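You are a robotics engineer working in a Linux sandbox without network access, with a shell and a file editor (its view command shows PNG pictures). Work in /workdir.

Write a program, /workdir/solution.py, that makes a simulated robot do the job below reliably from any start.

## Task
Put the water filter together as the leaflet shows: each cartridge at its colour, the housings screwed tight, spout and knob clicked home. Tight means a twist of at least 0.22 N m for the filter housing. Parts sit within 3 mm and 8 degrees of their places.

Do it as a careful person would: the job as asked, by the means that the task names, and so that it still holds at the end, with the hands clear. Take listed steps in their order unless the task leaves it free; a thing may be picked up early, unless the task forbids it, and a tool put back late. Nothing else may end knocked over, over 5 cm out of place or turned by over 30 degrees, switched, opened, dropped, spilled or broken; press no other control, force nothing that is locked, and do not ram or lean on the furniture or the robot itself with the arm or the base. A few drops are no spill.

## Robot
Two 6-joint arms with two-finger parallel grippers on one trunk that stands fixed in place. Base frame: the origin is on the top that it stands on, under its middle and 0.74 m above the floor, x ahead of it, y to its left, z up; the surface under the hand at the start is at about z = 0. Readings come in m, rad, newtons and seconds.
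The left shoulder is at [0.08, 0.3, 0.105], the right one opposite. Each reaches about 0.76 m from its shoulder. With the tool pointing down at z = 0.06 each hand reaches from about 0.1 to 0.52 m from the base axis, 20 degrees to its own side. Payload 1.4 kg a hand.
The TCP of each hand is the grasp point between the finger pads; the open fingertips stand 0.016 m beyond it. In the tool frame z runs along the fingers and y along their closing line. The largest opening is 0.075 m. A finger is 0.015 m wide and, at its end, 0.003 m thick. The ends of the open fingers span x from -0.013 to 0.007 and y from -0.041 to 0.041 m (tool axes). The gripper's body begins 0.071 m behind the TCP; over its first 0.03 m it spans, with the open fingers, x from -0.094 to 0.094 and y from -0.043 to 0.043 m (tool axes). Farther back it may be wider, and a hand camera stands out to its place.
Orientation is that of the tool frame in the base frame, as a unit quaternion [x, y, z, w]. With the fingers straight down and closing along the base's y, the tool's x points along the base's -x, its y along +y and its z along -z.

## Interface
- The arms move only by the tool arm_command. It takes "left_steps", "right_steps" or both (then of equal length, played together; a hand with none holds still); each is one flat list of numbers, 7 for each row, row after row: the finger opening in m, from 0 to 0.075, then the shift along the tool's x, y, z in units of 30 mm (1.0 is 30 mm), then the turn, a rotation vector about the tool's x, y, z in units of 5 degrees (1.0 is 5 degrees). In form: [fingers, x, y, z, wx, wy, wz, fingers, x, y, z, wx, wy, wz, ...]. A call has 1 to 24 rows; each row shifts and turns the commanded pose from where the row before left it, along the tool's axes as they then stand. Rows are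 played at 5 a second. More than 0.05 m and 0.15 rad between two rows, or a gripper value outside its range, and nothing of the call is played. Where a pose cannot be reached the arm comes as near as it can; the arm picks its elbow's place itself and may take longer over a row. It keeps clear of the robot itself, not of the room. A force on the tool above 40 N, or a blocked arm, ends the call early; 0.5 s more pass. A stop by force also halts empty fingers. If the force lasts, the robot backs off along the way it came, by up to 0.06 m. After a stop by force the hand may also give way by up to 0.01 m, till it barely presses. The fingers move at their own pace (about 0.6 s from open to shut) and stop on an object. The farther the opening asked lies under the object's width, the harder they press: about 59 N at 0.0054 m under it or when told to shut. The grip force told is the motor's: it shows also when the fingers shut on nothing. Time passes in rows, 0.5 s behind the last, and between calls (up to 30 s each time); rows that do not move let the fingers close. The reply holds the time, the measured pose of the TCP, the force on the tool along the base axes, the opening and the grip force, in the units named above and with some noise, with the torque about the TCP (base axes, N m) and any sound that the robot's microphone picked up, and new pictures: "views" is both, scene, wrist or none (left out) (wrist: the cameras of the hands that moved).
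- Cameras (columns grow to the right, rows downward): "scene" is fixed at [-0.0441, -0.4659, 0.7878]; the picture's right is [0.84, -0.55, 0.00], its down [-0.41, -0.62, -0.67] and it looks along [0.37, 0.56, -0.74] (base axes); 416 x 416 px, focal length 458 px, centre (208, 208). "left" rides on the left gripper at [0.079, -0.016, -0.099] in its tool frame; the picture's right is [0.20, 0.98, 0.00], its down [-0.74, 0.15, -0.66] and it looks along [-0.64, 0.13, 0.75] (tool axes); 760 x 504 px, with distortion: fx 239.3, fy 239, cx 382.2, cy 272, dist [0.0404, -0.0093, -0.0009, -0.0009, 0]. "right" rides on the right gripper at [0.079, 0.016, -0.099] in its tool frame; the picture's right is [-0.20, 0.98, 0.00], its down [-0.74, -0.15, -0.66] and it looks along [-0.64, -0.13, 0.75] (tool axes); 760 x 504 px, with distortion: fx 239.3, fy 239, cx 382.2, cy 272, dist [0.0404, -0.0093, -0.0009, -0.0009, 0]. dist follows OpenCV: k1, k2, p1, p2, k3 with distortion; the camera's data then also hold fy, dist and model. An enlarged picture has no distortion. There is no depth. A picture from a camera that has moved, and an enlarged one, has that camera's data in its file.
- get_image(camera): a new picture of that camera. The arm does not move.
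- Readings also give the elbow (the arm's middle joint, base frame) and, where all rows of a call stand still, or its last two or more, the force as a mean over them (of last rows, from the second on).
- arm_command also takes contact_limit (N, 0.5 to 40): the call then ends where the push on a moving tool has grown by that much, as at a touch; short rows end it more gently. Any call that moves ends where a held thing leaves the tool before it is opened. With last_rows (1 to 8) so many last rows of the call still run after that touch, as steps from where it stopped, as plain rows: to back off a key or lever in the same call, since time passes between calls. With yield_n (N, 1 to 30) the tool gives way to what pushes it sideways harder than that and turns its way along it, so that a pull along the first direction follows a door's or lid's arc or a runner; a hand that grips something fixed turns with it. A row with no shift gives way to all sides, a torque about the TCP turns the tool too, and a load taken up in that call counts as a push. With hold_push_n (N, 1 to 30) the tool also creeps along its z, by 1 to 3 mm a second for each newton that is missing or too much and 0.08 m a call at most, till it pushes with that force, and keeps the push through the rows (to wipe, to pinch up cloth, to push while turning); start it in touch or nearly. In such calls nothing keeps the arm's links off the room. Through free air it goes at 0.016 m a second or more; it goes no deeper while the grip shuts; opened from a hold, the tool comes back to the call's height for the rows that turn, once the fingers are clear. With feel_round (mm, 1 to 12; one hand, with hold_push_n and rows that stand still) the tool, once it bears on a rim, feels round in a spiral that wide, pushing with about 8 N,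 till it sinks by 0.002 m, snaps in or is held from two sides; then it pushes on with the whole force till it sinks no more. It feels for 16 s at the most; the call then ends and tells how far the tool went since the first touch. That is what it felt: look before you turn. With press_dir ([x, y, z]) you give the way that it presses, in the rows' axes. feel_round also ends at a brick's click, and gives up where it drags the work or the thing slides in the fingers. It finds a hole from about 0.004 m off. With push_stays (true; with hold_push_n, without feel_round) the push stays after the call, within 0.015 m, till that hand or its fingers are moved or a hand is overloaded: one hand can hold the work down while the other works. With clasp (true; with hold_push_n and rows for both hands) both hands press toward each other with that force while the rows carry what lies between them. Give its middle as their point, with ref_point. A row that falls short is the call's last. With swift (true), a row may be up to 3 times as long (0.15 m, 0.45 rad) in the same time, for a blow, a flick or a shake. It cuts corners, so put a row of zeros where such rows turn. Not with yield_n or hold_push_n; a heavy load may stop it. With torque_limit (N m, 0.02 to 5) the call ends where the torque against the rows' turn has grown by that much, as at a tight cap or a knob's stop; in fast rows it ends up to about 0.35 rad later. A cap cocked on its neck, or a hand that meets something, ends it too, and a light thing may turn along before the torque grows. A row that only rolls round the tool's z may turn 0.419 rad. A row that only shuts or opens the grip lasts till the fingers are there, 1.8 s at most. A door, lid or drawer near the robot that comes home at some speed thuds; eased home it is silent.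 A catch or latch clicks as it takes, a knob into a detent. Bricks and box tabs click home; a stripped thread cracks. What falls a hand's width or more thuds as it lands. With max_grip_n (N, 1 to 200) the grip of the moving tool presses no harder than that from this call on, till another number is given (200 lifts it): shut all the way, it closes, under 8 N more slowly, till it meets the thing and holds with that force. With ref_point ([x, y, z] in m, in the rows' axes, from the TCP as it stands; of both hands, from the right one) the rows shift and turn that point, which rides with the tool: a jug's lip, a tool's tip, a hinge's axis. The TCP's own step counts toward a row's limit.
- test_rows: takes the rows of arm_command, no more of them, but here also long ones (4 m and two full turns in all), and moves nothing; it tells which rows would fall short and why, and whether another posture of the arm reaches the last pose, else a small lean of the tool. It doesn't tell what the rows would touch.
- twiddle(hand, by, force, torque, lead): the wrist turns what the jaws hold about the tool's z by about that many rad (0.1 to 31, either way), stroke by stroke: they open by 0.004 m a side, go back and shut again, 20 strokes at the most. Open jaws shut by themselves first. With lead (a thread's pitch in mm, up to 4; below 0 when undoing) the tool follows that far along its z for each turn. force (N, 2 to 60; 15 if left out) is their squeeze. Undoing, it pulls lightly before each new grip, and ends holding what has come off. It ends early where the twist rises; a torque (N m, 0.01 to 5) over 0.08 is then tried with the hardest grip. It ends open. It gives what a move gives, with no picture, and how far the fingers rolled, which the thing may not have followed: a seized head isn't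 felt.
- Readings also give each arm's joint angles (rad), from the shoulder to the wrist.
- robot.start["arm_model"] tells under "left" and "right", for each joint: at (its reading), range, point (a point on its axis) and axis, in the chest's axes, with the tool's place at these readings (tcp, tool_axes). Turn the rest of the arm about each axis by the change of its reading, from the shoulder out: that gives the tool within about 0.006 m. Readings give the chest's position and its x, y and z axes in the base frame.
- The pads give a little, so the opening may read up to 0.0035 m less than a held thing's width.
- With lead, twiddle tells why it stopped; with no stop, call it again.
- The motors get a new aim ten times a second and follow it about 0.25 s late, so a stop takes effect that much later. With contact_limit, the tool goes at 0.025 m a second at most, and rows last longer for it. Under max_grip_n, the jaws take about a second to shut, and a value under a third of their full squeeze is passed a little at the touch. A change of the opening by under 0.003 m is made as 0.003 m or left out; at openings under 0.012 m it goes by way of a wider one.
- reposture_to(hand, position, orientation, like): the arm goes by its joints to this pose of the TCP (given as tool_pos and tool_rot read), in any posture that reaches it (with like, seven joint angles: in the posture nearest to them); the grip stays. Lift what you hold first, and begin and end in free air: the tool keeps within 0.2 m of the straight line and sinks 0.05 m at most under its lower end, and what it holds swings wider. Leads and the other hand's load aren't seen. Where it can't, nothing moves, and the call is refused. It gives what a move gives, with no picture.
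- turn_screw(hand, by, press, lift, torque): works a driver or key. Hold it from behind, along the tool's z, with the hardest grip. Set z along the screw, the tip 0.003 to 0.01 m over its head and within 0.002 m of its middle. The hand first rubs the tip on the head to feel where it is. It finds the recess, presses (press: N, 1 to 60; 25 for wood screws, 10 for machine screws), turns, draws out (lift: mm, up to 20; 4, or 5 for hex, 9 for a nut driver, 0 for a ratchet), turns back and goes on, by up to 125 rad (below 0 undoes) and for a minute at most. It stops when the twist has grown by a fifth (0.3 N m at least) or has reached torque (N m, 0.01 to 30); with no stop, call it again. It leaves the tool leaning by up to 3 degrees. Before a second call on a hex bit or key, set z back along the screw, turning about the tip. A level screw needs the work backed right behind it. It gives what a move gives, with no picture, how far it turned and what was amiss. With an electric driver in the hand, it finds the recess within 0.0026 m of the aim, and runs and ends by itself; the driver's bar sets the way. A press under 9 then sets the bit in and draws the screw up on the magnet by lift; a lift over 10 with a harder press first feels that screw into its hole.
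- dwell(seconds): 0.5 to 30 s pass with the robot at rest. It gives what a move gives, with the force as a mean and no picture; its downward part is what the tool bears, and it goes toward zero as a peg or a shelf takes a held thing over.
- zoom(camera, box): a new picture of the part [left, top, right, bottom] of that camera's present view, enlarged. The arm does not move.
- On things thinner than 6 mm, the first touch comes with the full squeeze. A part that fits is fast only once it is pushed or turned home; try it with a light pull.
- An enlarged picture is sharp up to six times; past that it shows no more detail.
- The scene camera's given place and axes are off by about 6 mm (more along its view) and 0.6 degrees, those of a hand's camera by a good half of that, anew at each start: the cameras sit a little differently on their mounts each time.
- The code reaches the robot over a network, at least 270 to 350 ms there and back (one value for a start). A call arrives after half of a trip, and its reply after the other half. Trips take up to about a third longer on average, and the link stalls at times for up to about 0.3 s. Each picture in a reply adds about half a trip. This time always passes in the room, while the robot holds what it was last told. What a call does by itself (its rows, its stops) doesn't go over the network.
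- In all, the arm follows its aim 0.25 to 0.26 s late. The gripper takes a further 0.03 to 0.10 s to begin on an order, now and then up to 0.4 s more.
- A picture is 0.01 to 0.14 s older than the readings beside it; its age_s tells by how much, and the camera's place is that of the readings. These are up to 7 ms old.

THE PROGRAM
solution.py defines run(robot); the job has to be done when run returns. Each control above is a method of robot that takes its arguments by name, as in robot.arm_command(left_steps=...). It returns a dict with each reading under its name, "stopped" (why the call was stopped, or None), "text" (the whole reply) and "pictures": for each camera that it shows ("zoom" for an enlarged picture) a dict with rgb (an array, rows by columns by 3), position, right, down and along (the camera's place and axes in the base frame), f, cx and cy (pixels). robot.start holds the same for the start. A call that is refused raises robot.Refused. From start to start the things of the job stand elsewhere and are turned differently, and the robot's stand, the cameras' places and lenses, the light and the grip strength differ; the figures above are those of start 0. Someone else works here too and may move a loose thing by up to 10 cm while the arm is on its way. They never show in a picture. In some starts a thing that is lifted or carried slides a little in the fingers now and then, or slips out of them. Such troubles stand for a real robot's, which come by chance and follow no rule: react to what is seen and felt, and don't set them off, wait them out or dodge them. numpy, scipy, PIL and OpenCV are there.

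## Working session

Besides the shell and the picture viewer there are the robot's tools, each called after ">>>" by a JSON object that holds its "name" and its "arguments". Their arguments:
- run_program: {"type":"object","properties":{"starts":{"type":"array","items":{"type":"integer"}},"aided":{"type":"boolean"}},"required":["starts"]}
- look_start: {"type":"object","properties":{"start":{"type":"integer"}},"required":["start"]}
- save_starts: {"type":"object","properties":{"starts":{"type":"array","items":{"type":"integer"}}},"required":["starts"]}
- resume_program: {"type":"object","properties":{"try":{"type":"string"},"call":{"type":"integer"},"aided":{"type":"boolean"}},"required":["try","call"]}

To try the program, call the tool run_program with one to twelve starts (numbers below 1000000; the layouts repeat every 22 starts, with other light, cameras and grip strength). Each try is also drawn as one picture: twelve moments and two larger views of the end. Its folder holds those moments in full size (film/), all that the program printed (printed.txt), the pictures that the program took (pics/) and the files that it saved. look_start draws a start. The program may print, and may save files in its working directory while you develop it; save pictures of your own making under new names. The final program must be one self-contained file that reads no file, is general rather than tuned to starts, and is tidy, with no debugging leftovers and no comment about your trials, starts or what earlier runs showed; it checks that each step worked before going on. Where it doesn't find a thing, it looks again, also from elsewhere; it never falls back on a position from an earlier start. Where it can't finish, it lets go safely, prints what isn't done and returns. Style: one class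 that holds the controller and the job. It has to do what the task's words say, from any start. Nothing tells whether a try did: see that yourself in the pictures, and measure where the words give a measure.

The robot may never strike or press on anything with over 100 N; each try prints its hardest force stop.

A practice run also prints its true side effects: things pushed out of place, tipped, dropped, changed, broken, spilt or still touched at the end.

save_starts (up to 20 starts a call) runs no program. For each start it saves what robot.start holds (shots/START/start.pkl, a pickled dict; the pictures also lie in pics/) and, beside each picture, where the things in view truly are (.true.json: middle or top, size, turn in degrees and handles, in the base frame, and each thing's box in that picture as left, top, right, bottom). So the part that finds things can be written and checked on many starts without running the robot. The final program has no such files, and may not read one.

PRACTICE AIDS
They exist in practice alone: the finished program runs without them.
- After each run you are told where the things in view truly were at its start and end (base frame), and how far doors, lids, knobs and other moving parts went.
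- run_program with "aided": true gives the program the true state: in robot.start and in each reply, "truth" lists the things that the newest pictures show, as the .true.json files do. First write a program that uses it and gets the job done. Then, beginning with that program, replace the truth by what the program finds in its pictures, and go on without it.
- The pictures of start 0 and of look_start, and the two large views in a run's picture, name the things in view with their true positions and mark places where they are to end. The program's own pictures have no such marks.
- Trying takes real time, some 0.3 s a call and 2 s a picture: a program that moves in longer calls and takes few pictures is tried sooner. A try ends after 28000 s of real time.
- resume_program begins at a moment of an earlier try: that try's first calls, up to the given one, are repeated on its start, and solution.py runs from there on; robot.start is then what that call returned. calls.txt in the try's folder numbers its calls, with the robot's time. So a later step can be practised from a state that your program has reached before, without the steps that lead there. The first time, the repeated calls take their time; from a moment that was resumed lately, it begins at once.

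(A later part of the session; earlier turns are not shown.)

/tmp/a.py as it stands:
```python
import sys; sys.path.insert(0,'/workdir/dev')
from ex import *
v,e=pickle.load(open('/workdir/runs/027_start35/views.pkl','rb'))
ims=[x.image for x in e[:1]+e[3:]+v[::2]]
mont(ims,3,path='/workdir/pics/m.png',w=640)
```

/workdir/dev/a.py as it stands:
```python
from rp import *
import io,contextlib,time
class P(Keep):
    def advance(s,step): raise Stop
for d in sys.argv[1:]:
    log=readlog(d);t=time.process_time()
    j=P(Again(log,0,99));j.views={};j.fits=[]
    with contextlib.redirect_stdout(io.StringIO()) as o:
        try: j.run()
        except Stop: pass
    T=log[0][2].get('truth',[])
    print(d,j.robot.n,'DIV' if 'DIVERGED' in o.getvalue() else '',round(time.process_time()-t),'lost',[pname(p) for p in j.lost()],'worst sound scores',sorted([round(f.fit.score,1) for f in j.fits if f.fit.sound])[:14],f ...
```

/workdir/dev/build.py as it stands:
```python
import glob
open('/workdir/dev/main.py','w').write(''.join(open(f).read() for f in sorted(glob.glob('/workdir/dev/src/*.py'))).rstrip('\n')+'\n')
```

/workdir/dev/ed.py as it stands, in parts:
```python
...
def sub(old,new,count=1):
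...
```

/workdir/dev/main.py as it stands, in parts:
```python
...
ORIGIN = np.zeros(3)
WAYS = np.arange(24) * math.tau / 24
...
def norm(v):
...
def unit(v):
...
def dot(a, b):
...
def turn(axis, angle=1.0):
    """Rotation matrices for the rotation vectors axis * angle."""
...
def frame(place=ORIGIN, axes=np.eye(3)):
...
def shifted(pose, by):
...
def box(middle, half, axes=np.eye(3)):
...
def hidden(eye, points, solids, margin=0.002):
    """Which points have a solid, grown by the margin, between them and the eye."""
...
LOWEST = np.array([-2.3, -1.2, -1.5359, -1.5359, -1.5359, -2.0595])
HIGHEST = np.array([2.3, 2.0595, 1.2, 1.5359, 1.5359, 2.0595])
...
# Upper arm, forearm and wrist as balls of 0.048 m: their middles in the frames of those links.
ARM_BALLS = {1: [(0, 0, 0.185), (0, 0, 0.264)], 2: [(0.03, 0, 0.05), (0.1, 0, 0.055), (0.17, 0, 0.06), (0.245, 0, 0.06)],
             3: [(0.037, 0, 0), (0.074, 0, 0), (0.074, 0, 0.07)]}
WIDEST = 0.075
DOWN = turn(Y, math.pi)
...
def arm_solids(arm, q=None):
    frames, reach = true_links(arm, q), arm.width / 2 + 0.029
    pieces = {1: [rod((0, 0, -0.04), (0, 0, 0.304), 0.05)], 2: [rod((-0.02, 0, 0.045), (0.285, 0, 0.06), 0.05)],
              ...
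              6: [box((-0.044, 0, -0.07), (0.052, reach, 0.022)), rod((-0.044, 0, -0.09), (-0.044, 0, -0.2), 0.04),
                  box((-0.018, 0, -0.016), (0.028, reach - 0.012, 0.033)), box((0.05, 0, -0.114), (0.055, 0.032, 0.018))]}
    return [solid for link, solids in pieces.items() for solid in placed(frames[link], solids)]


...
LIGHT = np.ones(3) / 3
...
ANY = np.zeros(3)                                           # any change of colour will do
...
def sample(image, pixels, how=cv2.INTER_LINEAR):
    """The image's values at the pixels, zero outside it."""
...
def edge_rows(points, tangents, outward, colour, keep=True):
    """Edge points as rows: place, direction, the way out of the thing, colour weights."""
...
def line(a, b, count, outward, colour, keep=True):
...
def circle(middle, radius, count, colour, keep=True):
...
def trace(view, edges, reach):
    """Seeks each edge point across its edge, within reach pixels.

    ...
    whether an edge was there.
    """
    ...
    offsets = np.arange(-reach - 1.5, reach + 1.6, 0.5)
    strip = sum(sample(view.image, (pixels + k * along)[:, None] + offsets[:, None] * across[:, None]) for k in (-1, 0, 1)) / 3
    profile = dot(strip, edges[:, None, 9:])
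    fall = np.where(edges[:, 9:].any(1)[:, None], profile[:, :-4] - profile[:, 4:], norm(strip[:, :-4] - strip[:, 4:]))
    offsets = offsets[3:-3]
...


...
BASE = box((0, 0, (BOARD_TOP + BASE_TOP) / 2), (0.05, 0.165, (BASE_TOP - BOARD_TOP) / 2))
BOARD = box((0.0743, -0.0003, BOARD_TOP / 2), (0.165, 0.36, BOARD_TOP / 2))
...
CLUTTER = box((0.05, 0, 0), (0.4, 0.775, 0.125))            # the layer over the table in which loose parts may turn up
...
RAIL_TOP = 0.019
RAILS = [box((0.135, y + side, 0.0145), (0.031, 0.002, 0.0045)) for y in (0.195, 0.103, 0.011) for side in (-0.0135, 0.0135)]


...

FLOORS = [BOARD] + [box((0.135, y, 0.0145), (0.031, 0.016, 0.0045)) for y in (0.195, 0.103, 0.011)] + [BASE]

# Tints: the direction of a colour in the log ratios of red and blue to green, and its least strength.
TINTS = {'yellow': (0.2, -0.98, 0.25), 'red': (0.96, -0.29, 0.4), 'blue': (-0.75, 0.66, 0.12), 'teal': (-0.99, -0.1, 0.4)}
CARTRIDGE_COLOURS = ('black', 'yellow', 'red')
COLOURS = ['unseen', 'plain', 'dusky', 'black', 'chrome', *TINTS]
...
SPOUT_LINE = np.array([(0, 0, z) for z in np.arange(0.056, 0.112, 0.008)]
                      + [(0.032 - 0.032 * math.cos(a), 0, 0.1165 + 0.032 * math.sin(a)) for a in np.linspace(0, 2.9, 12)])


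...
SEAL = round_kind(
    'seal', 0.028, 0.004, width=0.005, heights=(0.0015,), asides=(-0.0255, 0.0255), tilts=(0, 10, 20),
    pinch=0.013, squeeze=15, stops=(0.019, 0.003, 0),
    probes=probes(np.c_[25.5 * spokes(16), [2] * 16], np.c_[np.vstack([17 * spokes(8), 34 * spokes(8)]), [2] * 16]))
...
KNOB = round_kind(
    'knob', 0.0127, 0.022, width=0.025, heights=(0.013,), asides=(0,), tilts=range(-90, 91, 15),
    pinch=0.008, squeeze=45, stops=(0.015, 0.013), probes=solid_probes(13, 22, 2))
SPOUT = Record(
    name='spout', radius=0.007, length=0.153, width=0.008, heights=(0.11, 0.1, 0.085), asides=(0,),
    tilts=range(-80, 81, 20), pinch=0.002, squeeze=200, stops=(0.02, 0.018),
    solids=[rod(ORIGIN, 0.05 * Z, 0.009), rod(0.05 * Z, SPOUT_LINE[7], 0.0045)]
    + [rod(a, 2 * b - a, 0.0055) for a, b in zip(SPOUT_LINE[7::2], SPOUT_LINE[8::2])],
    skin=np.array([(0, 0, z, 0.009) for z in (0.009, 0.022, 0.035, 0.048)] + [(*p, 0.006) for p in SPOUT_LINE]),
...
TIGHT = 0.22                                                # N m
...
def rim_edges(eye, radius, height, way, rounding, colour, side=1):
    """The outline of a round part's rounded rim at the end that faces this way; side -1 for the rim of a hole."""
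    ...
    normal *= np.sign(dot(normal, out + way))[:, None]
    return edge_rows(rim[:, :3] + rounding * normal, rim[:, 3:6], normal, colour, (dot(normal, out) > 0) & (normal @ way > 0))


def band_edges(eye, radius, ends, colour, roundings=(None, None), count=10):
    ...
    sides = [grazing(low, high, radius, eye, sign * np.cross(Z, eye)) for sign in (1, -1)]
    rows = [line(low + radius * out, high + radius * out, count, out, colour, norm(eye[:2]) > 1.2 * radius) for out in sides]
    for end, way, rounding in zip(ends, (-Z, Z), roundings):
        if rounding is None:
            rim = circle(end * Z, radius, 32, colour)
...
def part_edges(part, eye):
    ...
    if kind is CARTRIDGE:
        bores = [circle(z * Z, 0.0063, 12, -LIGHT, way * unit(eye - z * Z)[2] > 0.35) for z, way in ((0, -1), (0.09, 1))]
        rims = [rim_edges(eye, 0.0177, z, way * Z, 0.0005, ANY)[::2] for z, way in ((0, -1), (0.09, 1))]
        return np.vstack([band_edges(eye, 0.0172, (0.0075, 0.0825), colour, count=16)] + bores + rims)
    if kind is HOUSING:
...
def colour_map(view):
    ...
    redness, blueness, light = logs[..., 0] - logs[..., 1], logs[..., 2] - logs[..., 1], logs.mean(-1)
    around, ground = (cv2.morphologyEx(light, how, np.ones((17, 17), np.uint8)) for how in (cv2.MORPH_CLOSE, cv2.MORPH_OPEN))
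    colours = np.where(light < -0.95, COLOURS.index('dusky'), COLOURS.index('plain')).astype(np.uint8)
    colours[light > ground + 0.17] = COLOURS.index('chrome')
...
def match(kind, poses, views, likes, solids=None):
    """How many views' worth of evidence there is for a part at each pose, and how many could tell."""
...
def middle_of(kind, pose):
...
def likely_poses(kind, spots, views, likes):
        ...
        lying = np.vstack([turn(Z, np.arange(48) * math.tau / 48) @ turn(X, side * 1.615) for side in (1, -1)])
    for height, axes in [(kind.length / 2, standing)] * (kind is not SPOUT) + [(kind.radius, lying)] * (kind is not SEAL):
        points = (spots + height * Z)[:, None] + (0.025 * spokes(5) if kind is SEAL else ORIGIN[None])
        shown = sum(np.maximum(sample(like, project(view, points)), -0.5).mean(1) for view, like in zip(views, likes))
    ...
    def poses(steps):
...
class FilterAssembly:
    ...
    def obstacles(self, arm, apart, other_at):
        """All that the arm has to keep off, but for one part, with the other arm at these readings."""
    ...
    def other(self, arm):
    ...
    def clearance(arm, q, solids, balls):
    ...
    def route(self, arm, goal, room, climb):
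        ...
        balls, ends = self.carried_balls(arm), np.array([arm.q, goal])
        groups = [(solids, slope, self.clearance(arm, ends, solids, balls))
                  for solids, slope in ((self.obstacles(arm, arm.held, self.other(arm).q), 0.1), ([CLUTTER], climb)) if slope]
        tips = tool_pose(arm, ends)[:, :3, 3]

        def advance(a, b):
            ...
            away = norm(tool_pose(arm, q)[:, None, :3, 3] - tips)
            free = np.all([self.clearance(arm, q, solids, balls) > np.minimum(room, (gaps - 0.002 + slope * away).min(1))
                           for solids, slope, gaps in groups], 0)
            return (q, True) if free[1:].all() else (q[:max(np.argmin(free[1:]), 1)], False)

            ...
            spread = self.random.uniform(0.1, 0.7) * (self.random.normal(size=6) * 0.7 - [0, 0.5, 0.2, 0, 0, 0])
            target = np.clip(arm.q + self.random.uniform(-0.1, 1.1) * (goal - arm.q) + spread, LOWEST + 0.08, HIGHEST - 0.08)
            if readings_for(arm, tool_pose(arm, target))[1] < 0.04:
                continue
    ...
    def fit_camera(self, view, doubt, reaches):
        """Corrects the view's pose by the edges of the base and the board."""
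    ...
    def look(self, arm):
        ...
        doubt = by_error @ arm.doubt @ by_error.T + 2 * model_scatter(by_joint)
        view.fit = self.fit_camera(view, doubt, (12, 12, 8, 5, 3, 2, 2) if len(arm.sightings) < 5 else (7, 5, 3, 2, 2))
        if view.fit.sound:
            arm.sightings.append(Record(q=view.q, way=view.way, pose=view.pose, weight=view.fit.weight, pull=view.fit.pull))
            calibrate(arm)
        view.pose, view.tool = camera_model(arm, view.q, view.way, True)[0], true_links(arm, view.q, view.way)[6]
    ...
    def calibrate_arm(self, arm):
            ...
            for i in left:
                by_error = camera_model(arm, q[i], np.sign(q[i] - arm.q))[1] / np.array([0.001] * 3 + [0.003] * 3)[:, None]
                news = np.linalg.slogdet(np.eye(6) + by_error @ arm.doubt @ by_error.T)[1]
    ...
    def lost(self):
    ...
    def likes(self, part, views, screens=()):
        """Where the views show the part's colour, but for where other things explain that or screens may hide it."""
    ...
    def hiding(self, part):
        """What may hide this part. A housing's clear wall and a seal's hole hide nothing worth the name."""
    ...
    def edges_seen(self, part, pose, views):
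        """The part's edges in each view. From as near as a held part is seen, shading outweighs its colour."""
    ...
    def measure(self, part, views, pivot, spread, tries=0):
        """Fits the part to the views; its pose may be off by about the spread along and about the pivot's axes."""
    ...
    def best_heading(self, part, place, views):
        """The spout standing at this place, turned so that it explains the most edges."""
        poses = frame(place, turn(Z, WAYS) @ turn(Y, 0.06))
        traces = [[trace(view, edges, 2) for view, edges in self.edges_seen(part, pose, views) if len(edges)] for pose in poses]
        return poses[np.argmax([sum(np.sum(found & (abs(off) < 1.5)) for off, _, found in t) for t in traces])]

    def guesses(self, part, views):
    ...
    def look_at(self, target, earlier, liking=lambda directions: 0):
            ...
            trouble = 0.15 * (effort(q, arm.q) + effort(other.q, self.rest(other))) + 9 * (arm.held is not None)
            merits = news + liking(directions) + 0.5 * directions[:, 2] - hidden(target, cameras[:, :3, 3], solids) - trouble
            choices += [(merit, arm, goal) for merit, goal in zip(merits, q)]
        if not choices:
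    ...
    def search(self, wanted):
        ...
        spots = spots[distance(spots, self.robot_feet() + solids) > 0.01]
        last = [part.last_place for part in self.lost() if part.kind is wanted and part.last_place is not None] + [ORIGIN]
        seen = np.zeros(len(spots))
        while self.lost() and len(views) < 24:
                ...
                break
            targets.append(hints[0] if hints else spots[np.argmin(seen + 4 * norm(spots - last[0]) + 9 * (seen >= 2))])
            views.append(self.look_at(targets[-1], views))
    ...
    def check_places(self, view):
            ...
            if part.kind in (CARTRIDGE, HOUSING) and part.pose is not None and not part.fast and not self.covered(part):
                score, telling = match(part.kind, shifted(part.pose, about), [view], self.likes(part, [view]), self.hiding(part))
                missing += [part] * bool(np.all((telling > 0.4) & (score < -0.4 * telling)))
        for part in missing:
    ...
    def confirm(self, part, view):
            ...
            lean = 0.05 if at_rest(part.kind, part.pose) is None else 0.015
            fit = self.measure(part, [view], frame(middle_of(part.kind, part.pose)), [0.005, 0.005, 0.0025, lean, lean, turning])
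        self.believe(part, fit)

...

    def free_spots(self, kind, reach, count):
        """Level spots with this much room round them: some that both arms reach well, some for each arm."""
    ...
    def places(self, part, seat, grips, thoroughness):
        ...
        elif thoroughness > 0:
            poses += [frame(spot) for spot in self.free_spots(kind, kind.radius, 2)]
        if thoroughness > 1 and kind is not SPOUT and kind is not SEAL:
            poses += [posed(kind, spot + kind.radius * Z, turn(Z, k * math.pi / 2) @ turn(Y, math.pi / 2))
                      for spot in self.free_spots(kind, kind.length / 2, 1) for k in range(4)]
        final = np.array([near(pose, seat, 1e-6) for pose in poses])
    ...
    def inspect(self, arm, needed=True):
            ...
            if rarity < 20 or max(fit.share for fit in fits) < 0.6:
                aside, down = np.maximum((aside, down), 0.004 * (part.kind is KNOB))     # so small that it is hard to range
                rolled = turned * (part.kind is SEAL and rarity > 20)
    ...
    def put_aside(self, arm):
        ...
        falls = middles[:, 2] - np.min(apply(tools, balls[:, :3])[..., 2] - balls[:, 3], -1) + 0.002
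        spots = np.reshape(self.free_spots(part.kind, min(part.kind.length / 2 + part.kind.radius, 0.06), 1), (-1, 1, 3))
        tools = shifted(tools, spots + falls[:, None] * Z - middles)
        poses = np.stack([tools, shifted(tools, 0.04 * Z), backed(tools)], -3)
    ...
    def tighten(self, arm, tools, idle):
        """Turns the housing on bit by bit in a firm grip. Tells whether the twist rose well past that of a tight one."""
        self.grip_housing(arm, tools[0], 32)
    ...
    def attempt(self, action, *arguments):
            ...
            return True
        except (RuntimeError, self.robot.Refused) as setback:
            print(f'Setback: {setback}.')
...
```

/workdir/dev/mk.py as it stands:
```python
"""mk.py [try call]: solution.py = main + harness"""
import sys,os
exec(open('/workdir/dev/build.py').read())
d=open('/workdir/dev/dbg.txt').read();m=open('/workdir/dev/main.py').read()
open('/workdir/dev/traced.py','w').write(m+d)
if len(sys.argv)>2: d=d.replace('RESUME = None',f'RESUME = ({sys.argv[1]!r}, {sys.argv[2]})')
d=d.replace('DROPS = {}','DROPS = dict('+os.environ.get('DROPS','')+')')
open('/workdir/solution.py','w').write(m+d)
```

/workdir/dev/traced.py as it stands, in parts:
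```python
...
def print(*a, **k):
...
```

```bash
cd /workdir/dev; cat > e.py <<'E'
from ed import *
sub("""ARM_BALLS = {1: [(0, 0, 0.185), (0, 0, 0.264)], 2: [(0.03, 0, 0.05), (0.1, 0, 0.055), (0.17, 0, 0.06), (0.245, 0, 0.06)],
""","""ARM_BALLS = {1: [(0, 0, 0.185), (0, 0, 0.264)],
             2: [(0.03, 0, 0.05), (0.1, 0, 0.055), (0.17, 0, 0.06), (0.245, 0, 0.06)],
""")
sub("""0.033)), box((0.05, 0, -0.114), (0.055, 0.032, 0.018))]}""","""0.033)),
                  box((0.05, 0, -0.114), (0.055, 0.032, 0.018))]}""")
sub("""    strip = sum(sample(view.image, (pixels + k * along)[:, None] + offsets[:, None] * across[:, None]) for k in (-1, 0, 1)) / 3
""","""    cuts = pixels[:, None] + offsets[:, None] * across[:, None]
    strip = sum(sample(view.image, cuts + k * along[:, None]) for k in (-1, 0, 1)) / 3
""")
sub("""RAILS = [box((0.135, y + side, 0.0145), (0.031, 0.002, 0.0045)) for y in (0.195, 0.103, 0.011) for side in (-0.0135, 0.0135)]
""","""RESTS = np.array([(0.135, y, 0.0145) for y in (0.195, 0.103, 0.011)])       # pairs of rails, for a seal each
RAILS = [box(rest + side * Y, (0.031, 0.002, 0.0045)) for rest in RESTS for side in (-0.0135, 0.0135)]
""")
sub("""+ RAILS

FLOORS = [BOARD] + [box((0.135, y, 0.0145), (0.031, 0.016, 0.0045)) for y in (0.195, 0.103, 0.011)] + [BASE]""","""+ RAILS
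FLOORS = [BOARD] + [box(rest, (0.031, 0.016, 0.0045)) for rest in RESTS] + [BASE]""")
sub("""'blue': (-0.75, 0.66, 0.12), 'teal'""","""'blue': (-0.75, 0.66, 0.12),
         'teal'""")
sub("""                      + [(0.032 - 0.032 * math.cos(a), 0, 0.1165 + 0.032 * math.sin(a)) for a in np.linspace(0, 2.9, 12)])""",
"""                      + [(0.032 - 0.032 * math.cos(a), 0, 0.1165 + 0.032 * math.sin(a))
                         for a in np.linspace(0, 2.9, 12)])""")
sub("""    return edge_rows(rim[:, :3] + rounding * normal, rim[:, 3:6], normal, colour, (dot(normal, out) > 0) & (normal @ way > 0))
""","""    on_rounding = (dot(normal, out) > 0) & (normal @ way > 0)
    return edge_rows(rim[:, :3] + rounding * normal, rim[:, 3:6], normal, colour, on_rounding)
""")
sub("""    rows = [line(low + radius * out, high + radius * out, count, out, colour, norm(eye[:2]) > 1.2 * radius) for out in sides]
""","""    rows = [line(low + radius * out, high + radius * out, count, out, colour, norm(eye[:2]) > 1.2 * radius)
            for out in sides]
""")
sub("""        bores = [circle(z * Z, 0.0063, 12, -LIGHT, way * unit(eye - z * Z)[2] > 0.35) for z, way in ((0, -1), (0.09, 1))]
        rims = [rim_edges(eye, 0.0177, z, way * Z, 0.0005, ANY)[::2] for z, way in ((0, -1), (0.09, 1))]
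""","""        ends = (0, -1), (kind.length, 1)
        bores = [circle(z * Z, 0.0063, 12, -LIGHT, way * unit(eye - z * Z)[2] > 0.35) for z, way in ends]
        rims = [rim_edges(eye, 0.0177, z, way * Z, 0.0005, ANY)[::2] for z, way in ends]
""")
sub("""    around, ground = (cv2.morphologyEx(light, how, np.ones((17, 17), np.uint8)) for how in (cv2.MORPH_CLOSE, cv2.MORPH_OPEN))
""","""    window = np.ones((17, 17), np.uint8)
    around, ground = (cv2.morphologyEx(light, how, window) for how in (cv2.MORPH_CLOSE, cv2.MORPH_OPEN))
""")
sub("""    for height, axes in [(kind.length / 2, standing)] * (kind is not SPOUT) + [(kind.radius, lying)] * (kind is not SEAL):
""","""    postures = [(kind.length / 2, standing)] * (kind is not SPOUT) + [(kind.radius, lying)] * (kind is not SEAL)
    for height, axes in postures:
""")
sub("""        groups = [(solids, slope, self.clearance(arm, ends, solids, balls))
                  for solids, slope in ((self.obstacles(arm, arm.held, self.other(arm).q), 0.1), ([CLUTTER], climb)) if slope]
""","""        slopes = (self.obstacles(arm, arm.held, self.other(arm).q), 0.1), ([CLUTTER], climb)
        groups = [(solids, slope, self.clearance(arm, ends, solids, balls)) for solids, slope in slopes if slope]
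""")
sub("""            free = np.all([self.clearance(arm, q, solids, balls) > np.minimum(room, (gaps - 0.002 + slope * away).min(1))
                           for solids, slope, gaps in groups], 0)
""","""            free = np.ones(len(q), bool)
            for solids, slope, gaps in groups:
                free &= self.clearance(arm, q, solids, balls) > np.minimum(room, (gaps - 0.002 + slope * away).min(1))
""")
sub("""            target = np.clip(arm.q + self.random.uniform(-0.1, 1.1) * (goal - arm.q) + spread, LOWEST + 0.08, HIGHEST - 0.08)
""","""            target = arm.q + self.random.uniform(-0.1, 1.1) * (goal - arm.q) + spread
            target = np.clip(target, LOWEST + 0.08, HIGHEST - 0.08)
""")
sub("""        view.fit = self.fit_camera(view, doubt, (12, 12, 8, 5, 3, 2, 2) if len(arm.sightings) < 5 else (7, 5, 3, 2, 2))
        if view.fit.sound:
            arm.sightings.append(Record(q=view.q, way=view.way, pose=view.pose, weight=view.fit.weight, pull=view.fit.pull))
""","""        reaches = (12, 12, 8, 5, 3, 2, 2) if len(arm.sightings) < 5 else (7, 5, 3, 2, 2)
        view.fit = fit = self.fit_camera(view, doubt, reaches)
        if fit.sound:
            arm.sightings.append(Record(q=view.q, way=view.way, pose=view.pose, weight=fit.weight, pull=fit.pull))
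""")
sub("""np.sign(q[i] - arm.q))[1] / np.array([0.001] * 3 + [0.003] * 3)[:, None]""","""np.sign(q[i] - arm.q))[1] / np.repeat((0.001, 0.003), 3)[:, None]""")
sub("""        poses = frame(place, turn(Z, WAYS) @ turn(Y, 0.06))
        traces = [[trace(view, edges, 2) for view, edges in self.edges_seen(part, pose, views) if len(edges)] for pose in poses]
        return poses[np.argmax([sum(np.sum(found & (abs(off) < 1.5)) for off, _, found in t) for t in traces])]
""","""        def explained(pose):
            traces = [trace(view, edges, 2) for view, edges in self.edges_seen(part, pose, views) if len(edges)]
            return sum(np.sum(found & (abs(off) < 1.5)) for off, _, found in traces)

        return max(frame(place, turn(Z, WAYS) @ turn(Y, 0.06)), key=explained)
""")
sub("""            merits = news + liking(directions) + 0.5 * directions[:, 2] - hidden(target, cameras[:, :3, 3], solids) - trouble
""","""            blocked = hidden(target, cameras[:, :3, 3], solids)
            merits = news + liking(directions) + 0.5 * directions[:, 2] - blocked - trouble
""")
sub("""        last = [part.last_place for part in self.lost() if part.kind is wanted and part.last_place is not None] + [ORIGIN]
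""","""        last = next((part.last_place for part in self.lost() if part.kind is wanted and part.last_place is not None),
                    ORIGIN)
""")
sub("norm(spots - last[0])","norm(spots - last)")
sub("""                score, telling = match(part.kind, shifted(part.pose, about), [view], self.likes(part, [view]), self.hiding(part))
""","""                likes = self.likes(part, [view])
                score, telling = match(part.kind, shifted(part.pose, about), [view], likes, self.hiding(part))
""")
sub("""            fit = self.measure(part, [view], frame(middle_of(part.kind, part.pose)), [0.005, 0.005, 0.0025, lean, lean, turning])
""","""            spread = [0.005, 0.005, 0.0025, lean, lean, turning]
            fit = self.measure(part, [view], frame(middle_of(part.kind, part.pose)), spread)
""")
sub("""0.004 * (part.kind is KNOB))     # so small that it is hard to range""","""0.004 * (part.kind is KNOB))    # too small to range well""")
sub("""        spots = np.reshape(self.free_spots(part.kind, min(part.kind.length / 2 + part.kind.radius, 0.06), 1), (-1, 1, 3))
""","""        spots = np.reshape(self.free_spots(min(part.kind.length / 2 + part.kind.radius, 0.06), 1), (-1, 1, 3))
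""")
sub("def free_spots(self, kind, reach, count):","def free_spots(self, reach, count):")
sub("self.free_spots(kind, kind.radius, 2)","self.free_spots(kind.radius, 2)")
sub("self.free_spots(kind, kind.length / 2, 1)","self.free_spots(kind.length / 2, 1)")
sub("Tells whether the twist rose well past that of a tight one.","Tells whether the twist rose well past TIGHT.")
E
python e.py; awk 'length>120{print FILENAME":"FNR": "$0}' src/*.py; python - <<'E'
import ast,sys
src=open('/workdir/dev/main.py').read();t=ast.parse(src)
import re
names=set()
for n in ast.walk(t):
    if isinstance(n,ast.FunctionDef): names.add(n.name)
for n in t.body:
    if isinstance(n,ast.Assign):
        for x in ast.walk(n.targets[0]):
            if isinstance(x,ast.Name): names.add(x.id)
for n in sorted(names):
    if len(re.findall(r'\b'+n+r'\b',src))<2: print('unused',n)
for f in ast.walk(t):
    if isinstance(f,ast.FunctionDef):
        st={x.id for x in ast.walk(f) if isinstance(x,ast.Name) and isinstance(x.ctx,ast.Store)}|{a.arg for a in f.args.args}
        ld={x.id for x in ast.walk(f) if isinstance(x,ast.Name) and isinstance(x.ctx,ast.Load)}
        if st-ld-{'_','self'}: print(f.name,st-ld-{'_','self'})
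E
```

```text
unused __init__
```

```bash
cd /workdir/dev; cat > e.py <<'E'
from ed import *
sub("except (RuntimeError, self.robot.Refused) as setback:","except (RuntimeError, ValueError, self.robot.Refused) as setback:")
E
python e.py; python mk.py; sed -n 1,60p mock.py; timeout 500 python mock.py 1 3 2>&1 | tail -5
```

```text
from tool import *
FRICTION[:]=1e-9
class Bot:
    class Refused(Exception): pass
    def __init__(s,start):
        s.start=start;s.t=0;s.calls=0;s.op={'left':.075,'right':.075}
        s.pose={h:frame(start[h+'_tool_pos'],Rotation.from_quat(start[h+'_tool_rot']).as_matrix()) for h in s.op}
    def arm_command(s,views,max_grip_n=None,**k):
        s.calls+=1
        for h in s.op:
            if h+'_steps' in k:
                rows=np.reshape(k[h+'_steps'],(-1,7));s.t+=.8+.2*len(rows)
                for r in rows:
                    if norm(r[1:4])*.03>.05 or np.radians(norm(r[4:])*5)>.15: raise s.Refused(f'row too long {r}')
                    s.pose[h]=s.pose[h]@frame(r[1:4]*.03,turn(np.radians(r[4:]*5)));s.op[h]=r[0] or s.width
        r={'stopped':None,'text':'','heard':''}
        for h in s.op: r.update({h+'_tool_pos':s.pose[h][:3,3],h+'_tool_rot':Rotation.from_matrix(s.pose[h][:3,:3]).as_quat(),h+'_opening':s.op[h],h+'_ft_torque':[0,0,s.twist],h+'_force':[0,0,0]})
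        return r
    twist=.07
class Mock(FilterAssembly):
    def __init__(s,i,seed,wild=False):
        r,T=shot(i);super().__init__(Bot(r));b=[t for t in T if t['name']=='water filter base'][0]['centre'];s.log=[];s.looks=0
        s.station=frame(np.array(b)*[1,1,0]);rs=np.random.default_rng(seed)
        for a in s.arms: a.foot=inverse(s.station)@a.told_foot;a.errors=ERROR_MEAN+.5*ERROR_SPREAD*rs.normal(size=42)*(np.arange(42)<6);a.slack=a.slack*0
        s.steps=leaflet_steps(('yellow','black','red'));s.parts=[]
        for p in truth_parts(T,b):
            p.vote=9;p.turned=None;p.attempts=0;p.awkward=False;p.fast=False;p.last_place=None;p.colour=p.colour or 'chrome'
            if p.kind is SPOUT: p.pose=frame(HOLDER,turn(Z,-math.pi/2)@turn(Y,.07))
            s.parts.append(p)
        for st in s.steps:
            if sum(p.kind is st.kind and p.colour==st.colour for p in s.parts)<(3 if st.kind in(SEAL,HOUSING) else 1):
                pose={'seal':frame((.135,.011,.019)),'cartridge':frame((.1,.31,.01)),'housing':frame((-.03,-.3,.01)),'knob':frame((.2,-.06,.01)),'spout':frame(HOLDER,turn(Z,-math.pi/2)@turn(Y,.07))}[st.kind.name]
                s.parts.append(Record(kind=st.kind,colour=st.colour,pose=pose,vote=9,turned=None,attempts=0,awkward=False,fast=False,last_place=None))
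        for p in s.parts:
            if abs(p.pose[2,2])<.5:
                m=middle_of(p.kind,p.pose);m[2]=floor_under(m)+p.kind.radius
                for k in range(50):
                    p.pose=posed(p.kind,m,turn(Z,rs.uniform(0,7))@turn(Y,math.pi/2));pts=apply(p.pose,p.kind.skin[:,:3])
                    if distance(pts,[BASE]+FITTINGS+s.robot_feet()+s.part_solids(p)).min()>.004 and distance(pts,[BOARD]).min()>-.001: break
        for a in s.arms: s.play(a,between(a.q,a.q+[0,-.3,0,-.1,0,0]));s.play(a,between(a.q,s.rest(a)))
    @staticmethod
    def forget_aim(arm): arm.aim,arm.slack=arm.q.copy(),np.zeros((2,6))
    def look(s,arm): s.looks+=1
    def open_up(s): pass
    def prepare(s): pass
    def confirm(s,part,*view): pass
    def look_at(s,*a): s.looks+=1
    def search(s,*a): pass
    def inspect(s,arm): s.looks+=1
    def check_seat(s,part,expected,*v): part.pose=expected
    def look_scene(s): pass
    def check_places(s,v): return True
    def route(s,arm,goal,*a):
        r=super().route(arm,goal,*a)
        if r is None: s.log.append(f'!{a[1]}')
        return r
    def press(s,arm,pose,force): s.clicked=force>10;s.robot.heard='';return True
    def grasp(s,arm,part,grip):
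        s.robot.width=part.kind.width;t=math.degrees(math.atan2(-grip[2,0],-grip[2,2]))
        s.log.append(f"{part.kind.name[:2]}{'_' if abs(part.pose[2,2])<.5 else ''}{arm.name[0].upper()}{t:.0f}"+'*'*part.awkward);return super().grasp(arm,part,grip)
    ~~~~~~~~~~~~^^^^^^^^^^^^^
  File "/workdir/dev/main.py", line 1803, in deliver
    self.inspect(arm, needed=False)
    ~~~~~~~~~~~~^^^^^^^^^^^^^^^^^^^
TypeError: Mock.inspect() got an unexpected keyword argument 'needed'
```

```bash
cd /workdir/dev; sed -i 's/def inspect(s,arm): s.looks+=1/def inspect(s,arm,needed=True): s.looks+=1\n    def measure_spout(s,*a): pass/' mock.py; timeout 500 python mock.py 1 3 2>&1 | tail -5; python a.py 051_start59 | sed 's/np.float64//g'; python mk.py; grep -n "^DROPS\|^RESUME" ../solution.py
```

```text
            ~~~~~~~~^^^^^^^^^^^^^^^^^^^^^^^^^^^^^^^^^^^^^^^^^^^^^
  File "/workdir/dev/main.py", line 747, in likeness
    like = np.float32([values.get(name, -0.2) for name in COLOURS])[view.colours]
                                                                    ^^^^^^^^^^^^
AttributeError: 'NoneType' object has no attribute 'colours'
051_start59 44  94 lost [] worst sound scores [(2.2), (2.2), (2.4), (2.5), (2.5), (2.7), (3.5), (7.2), (7.8), (8.1), (8.3), (9.0), (9.1), 9.8]
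2064:RESUME = None
2065:DROPS = dict()
```

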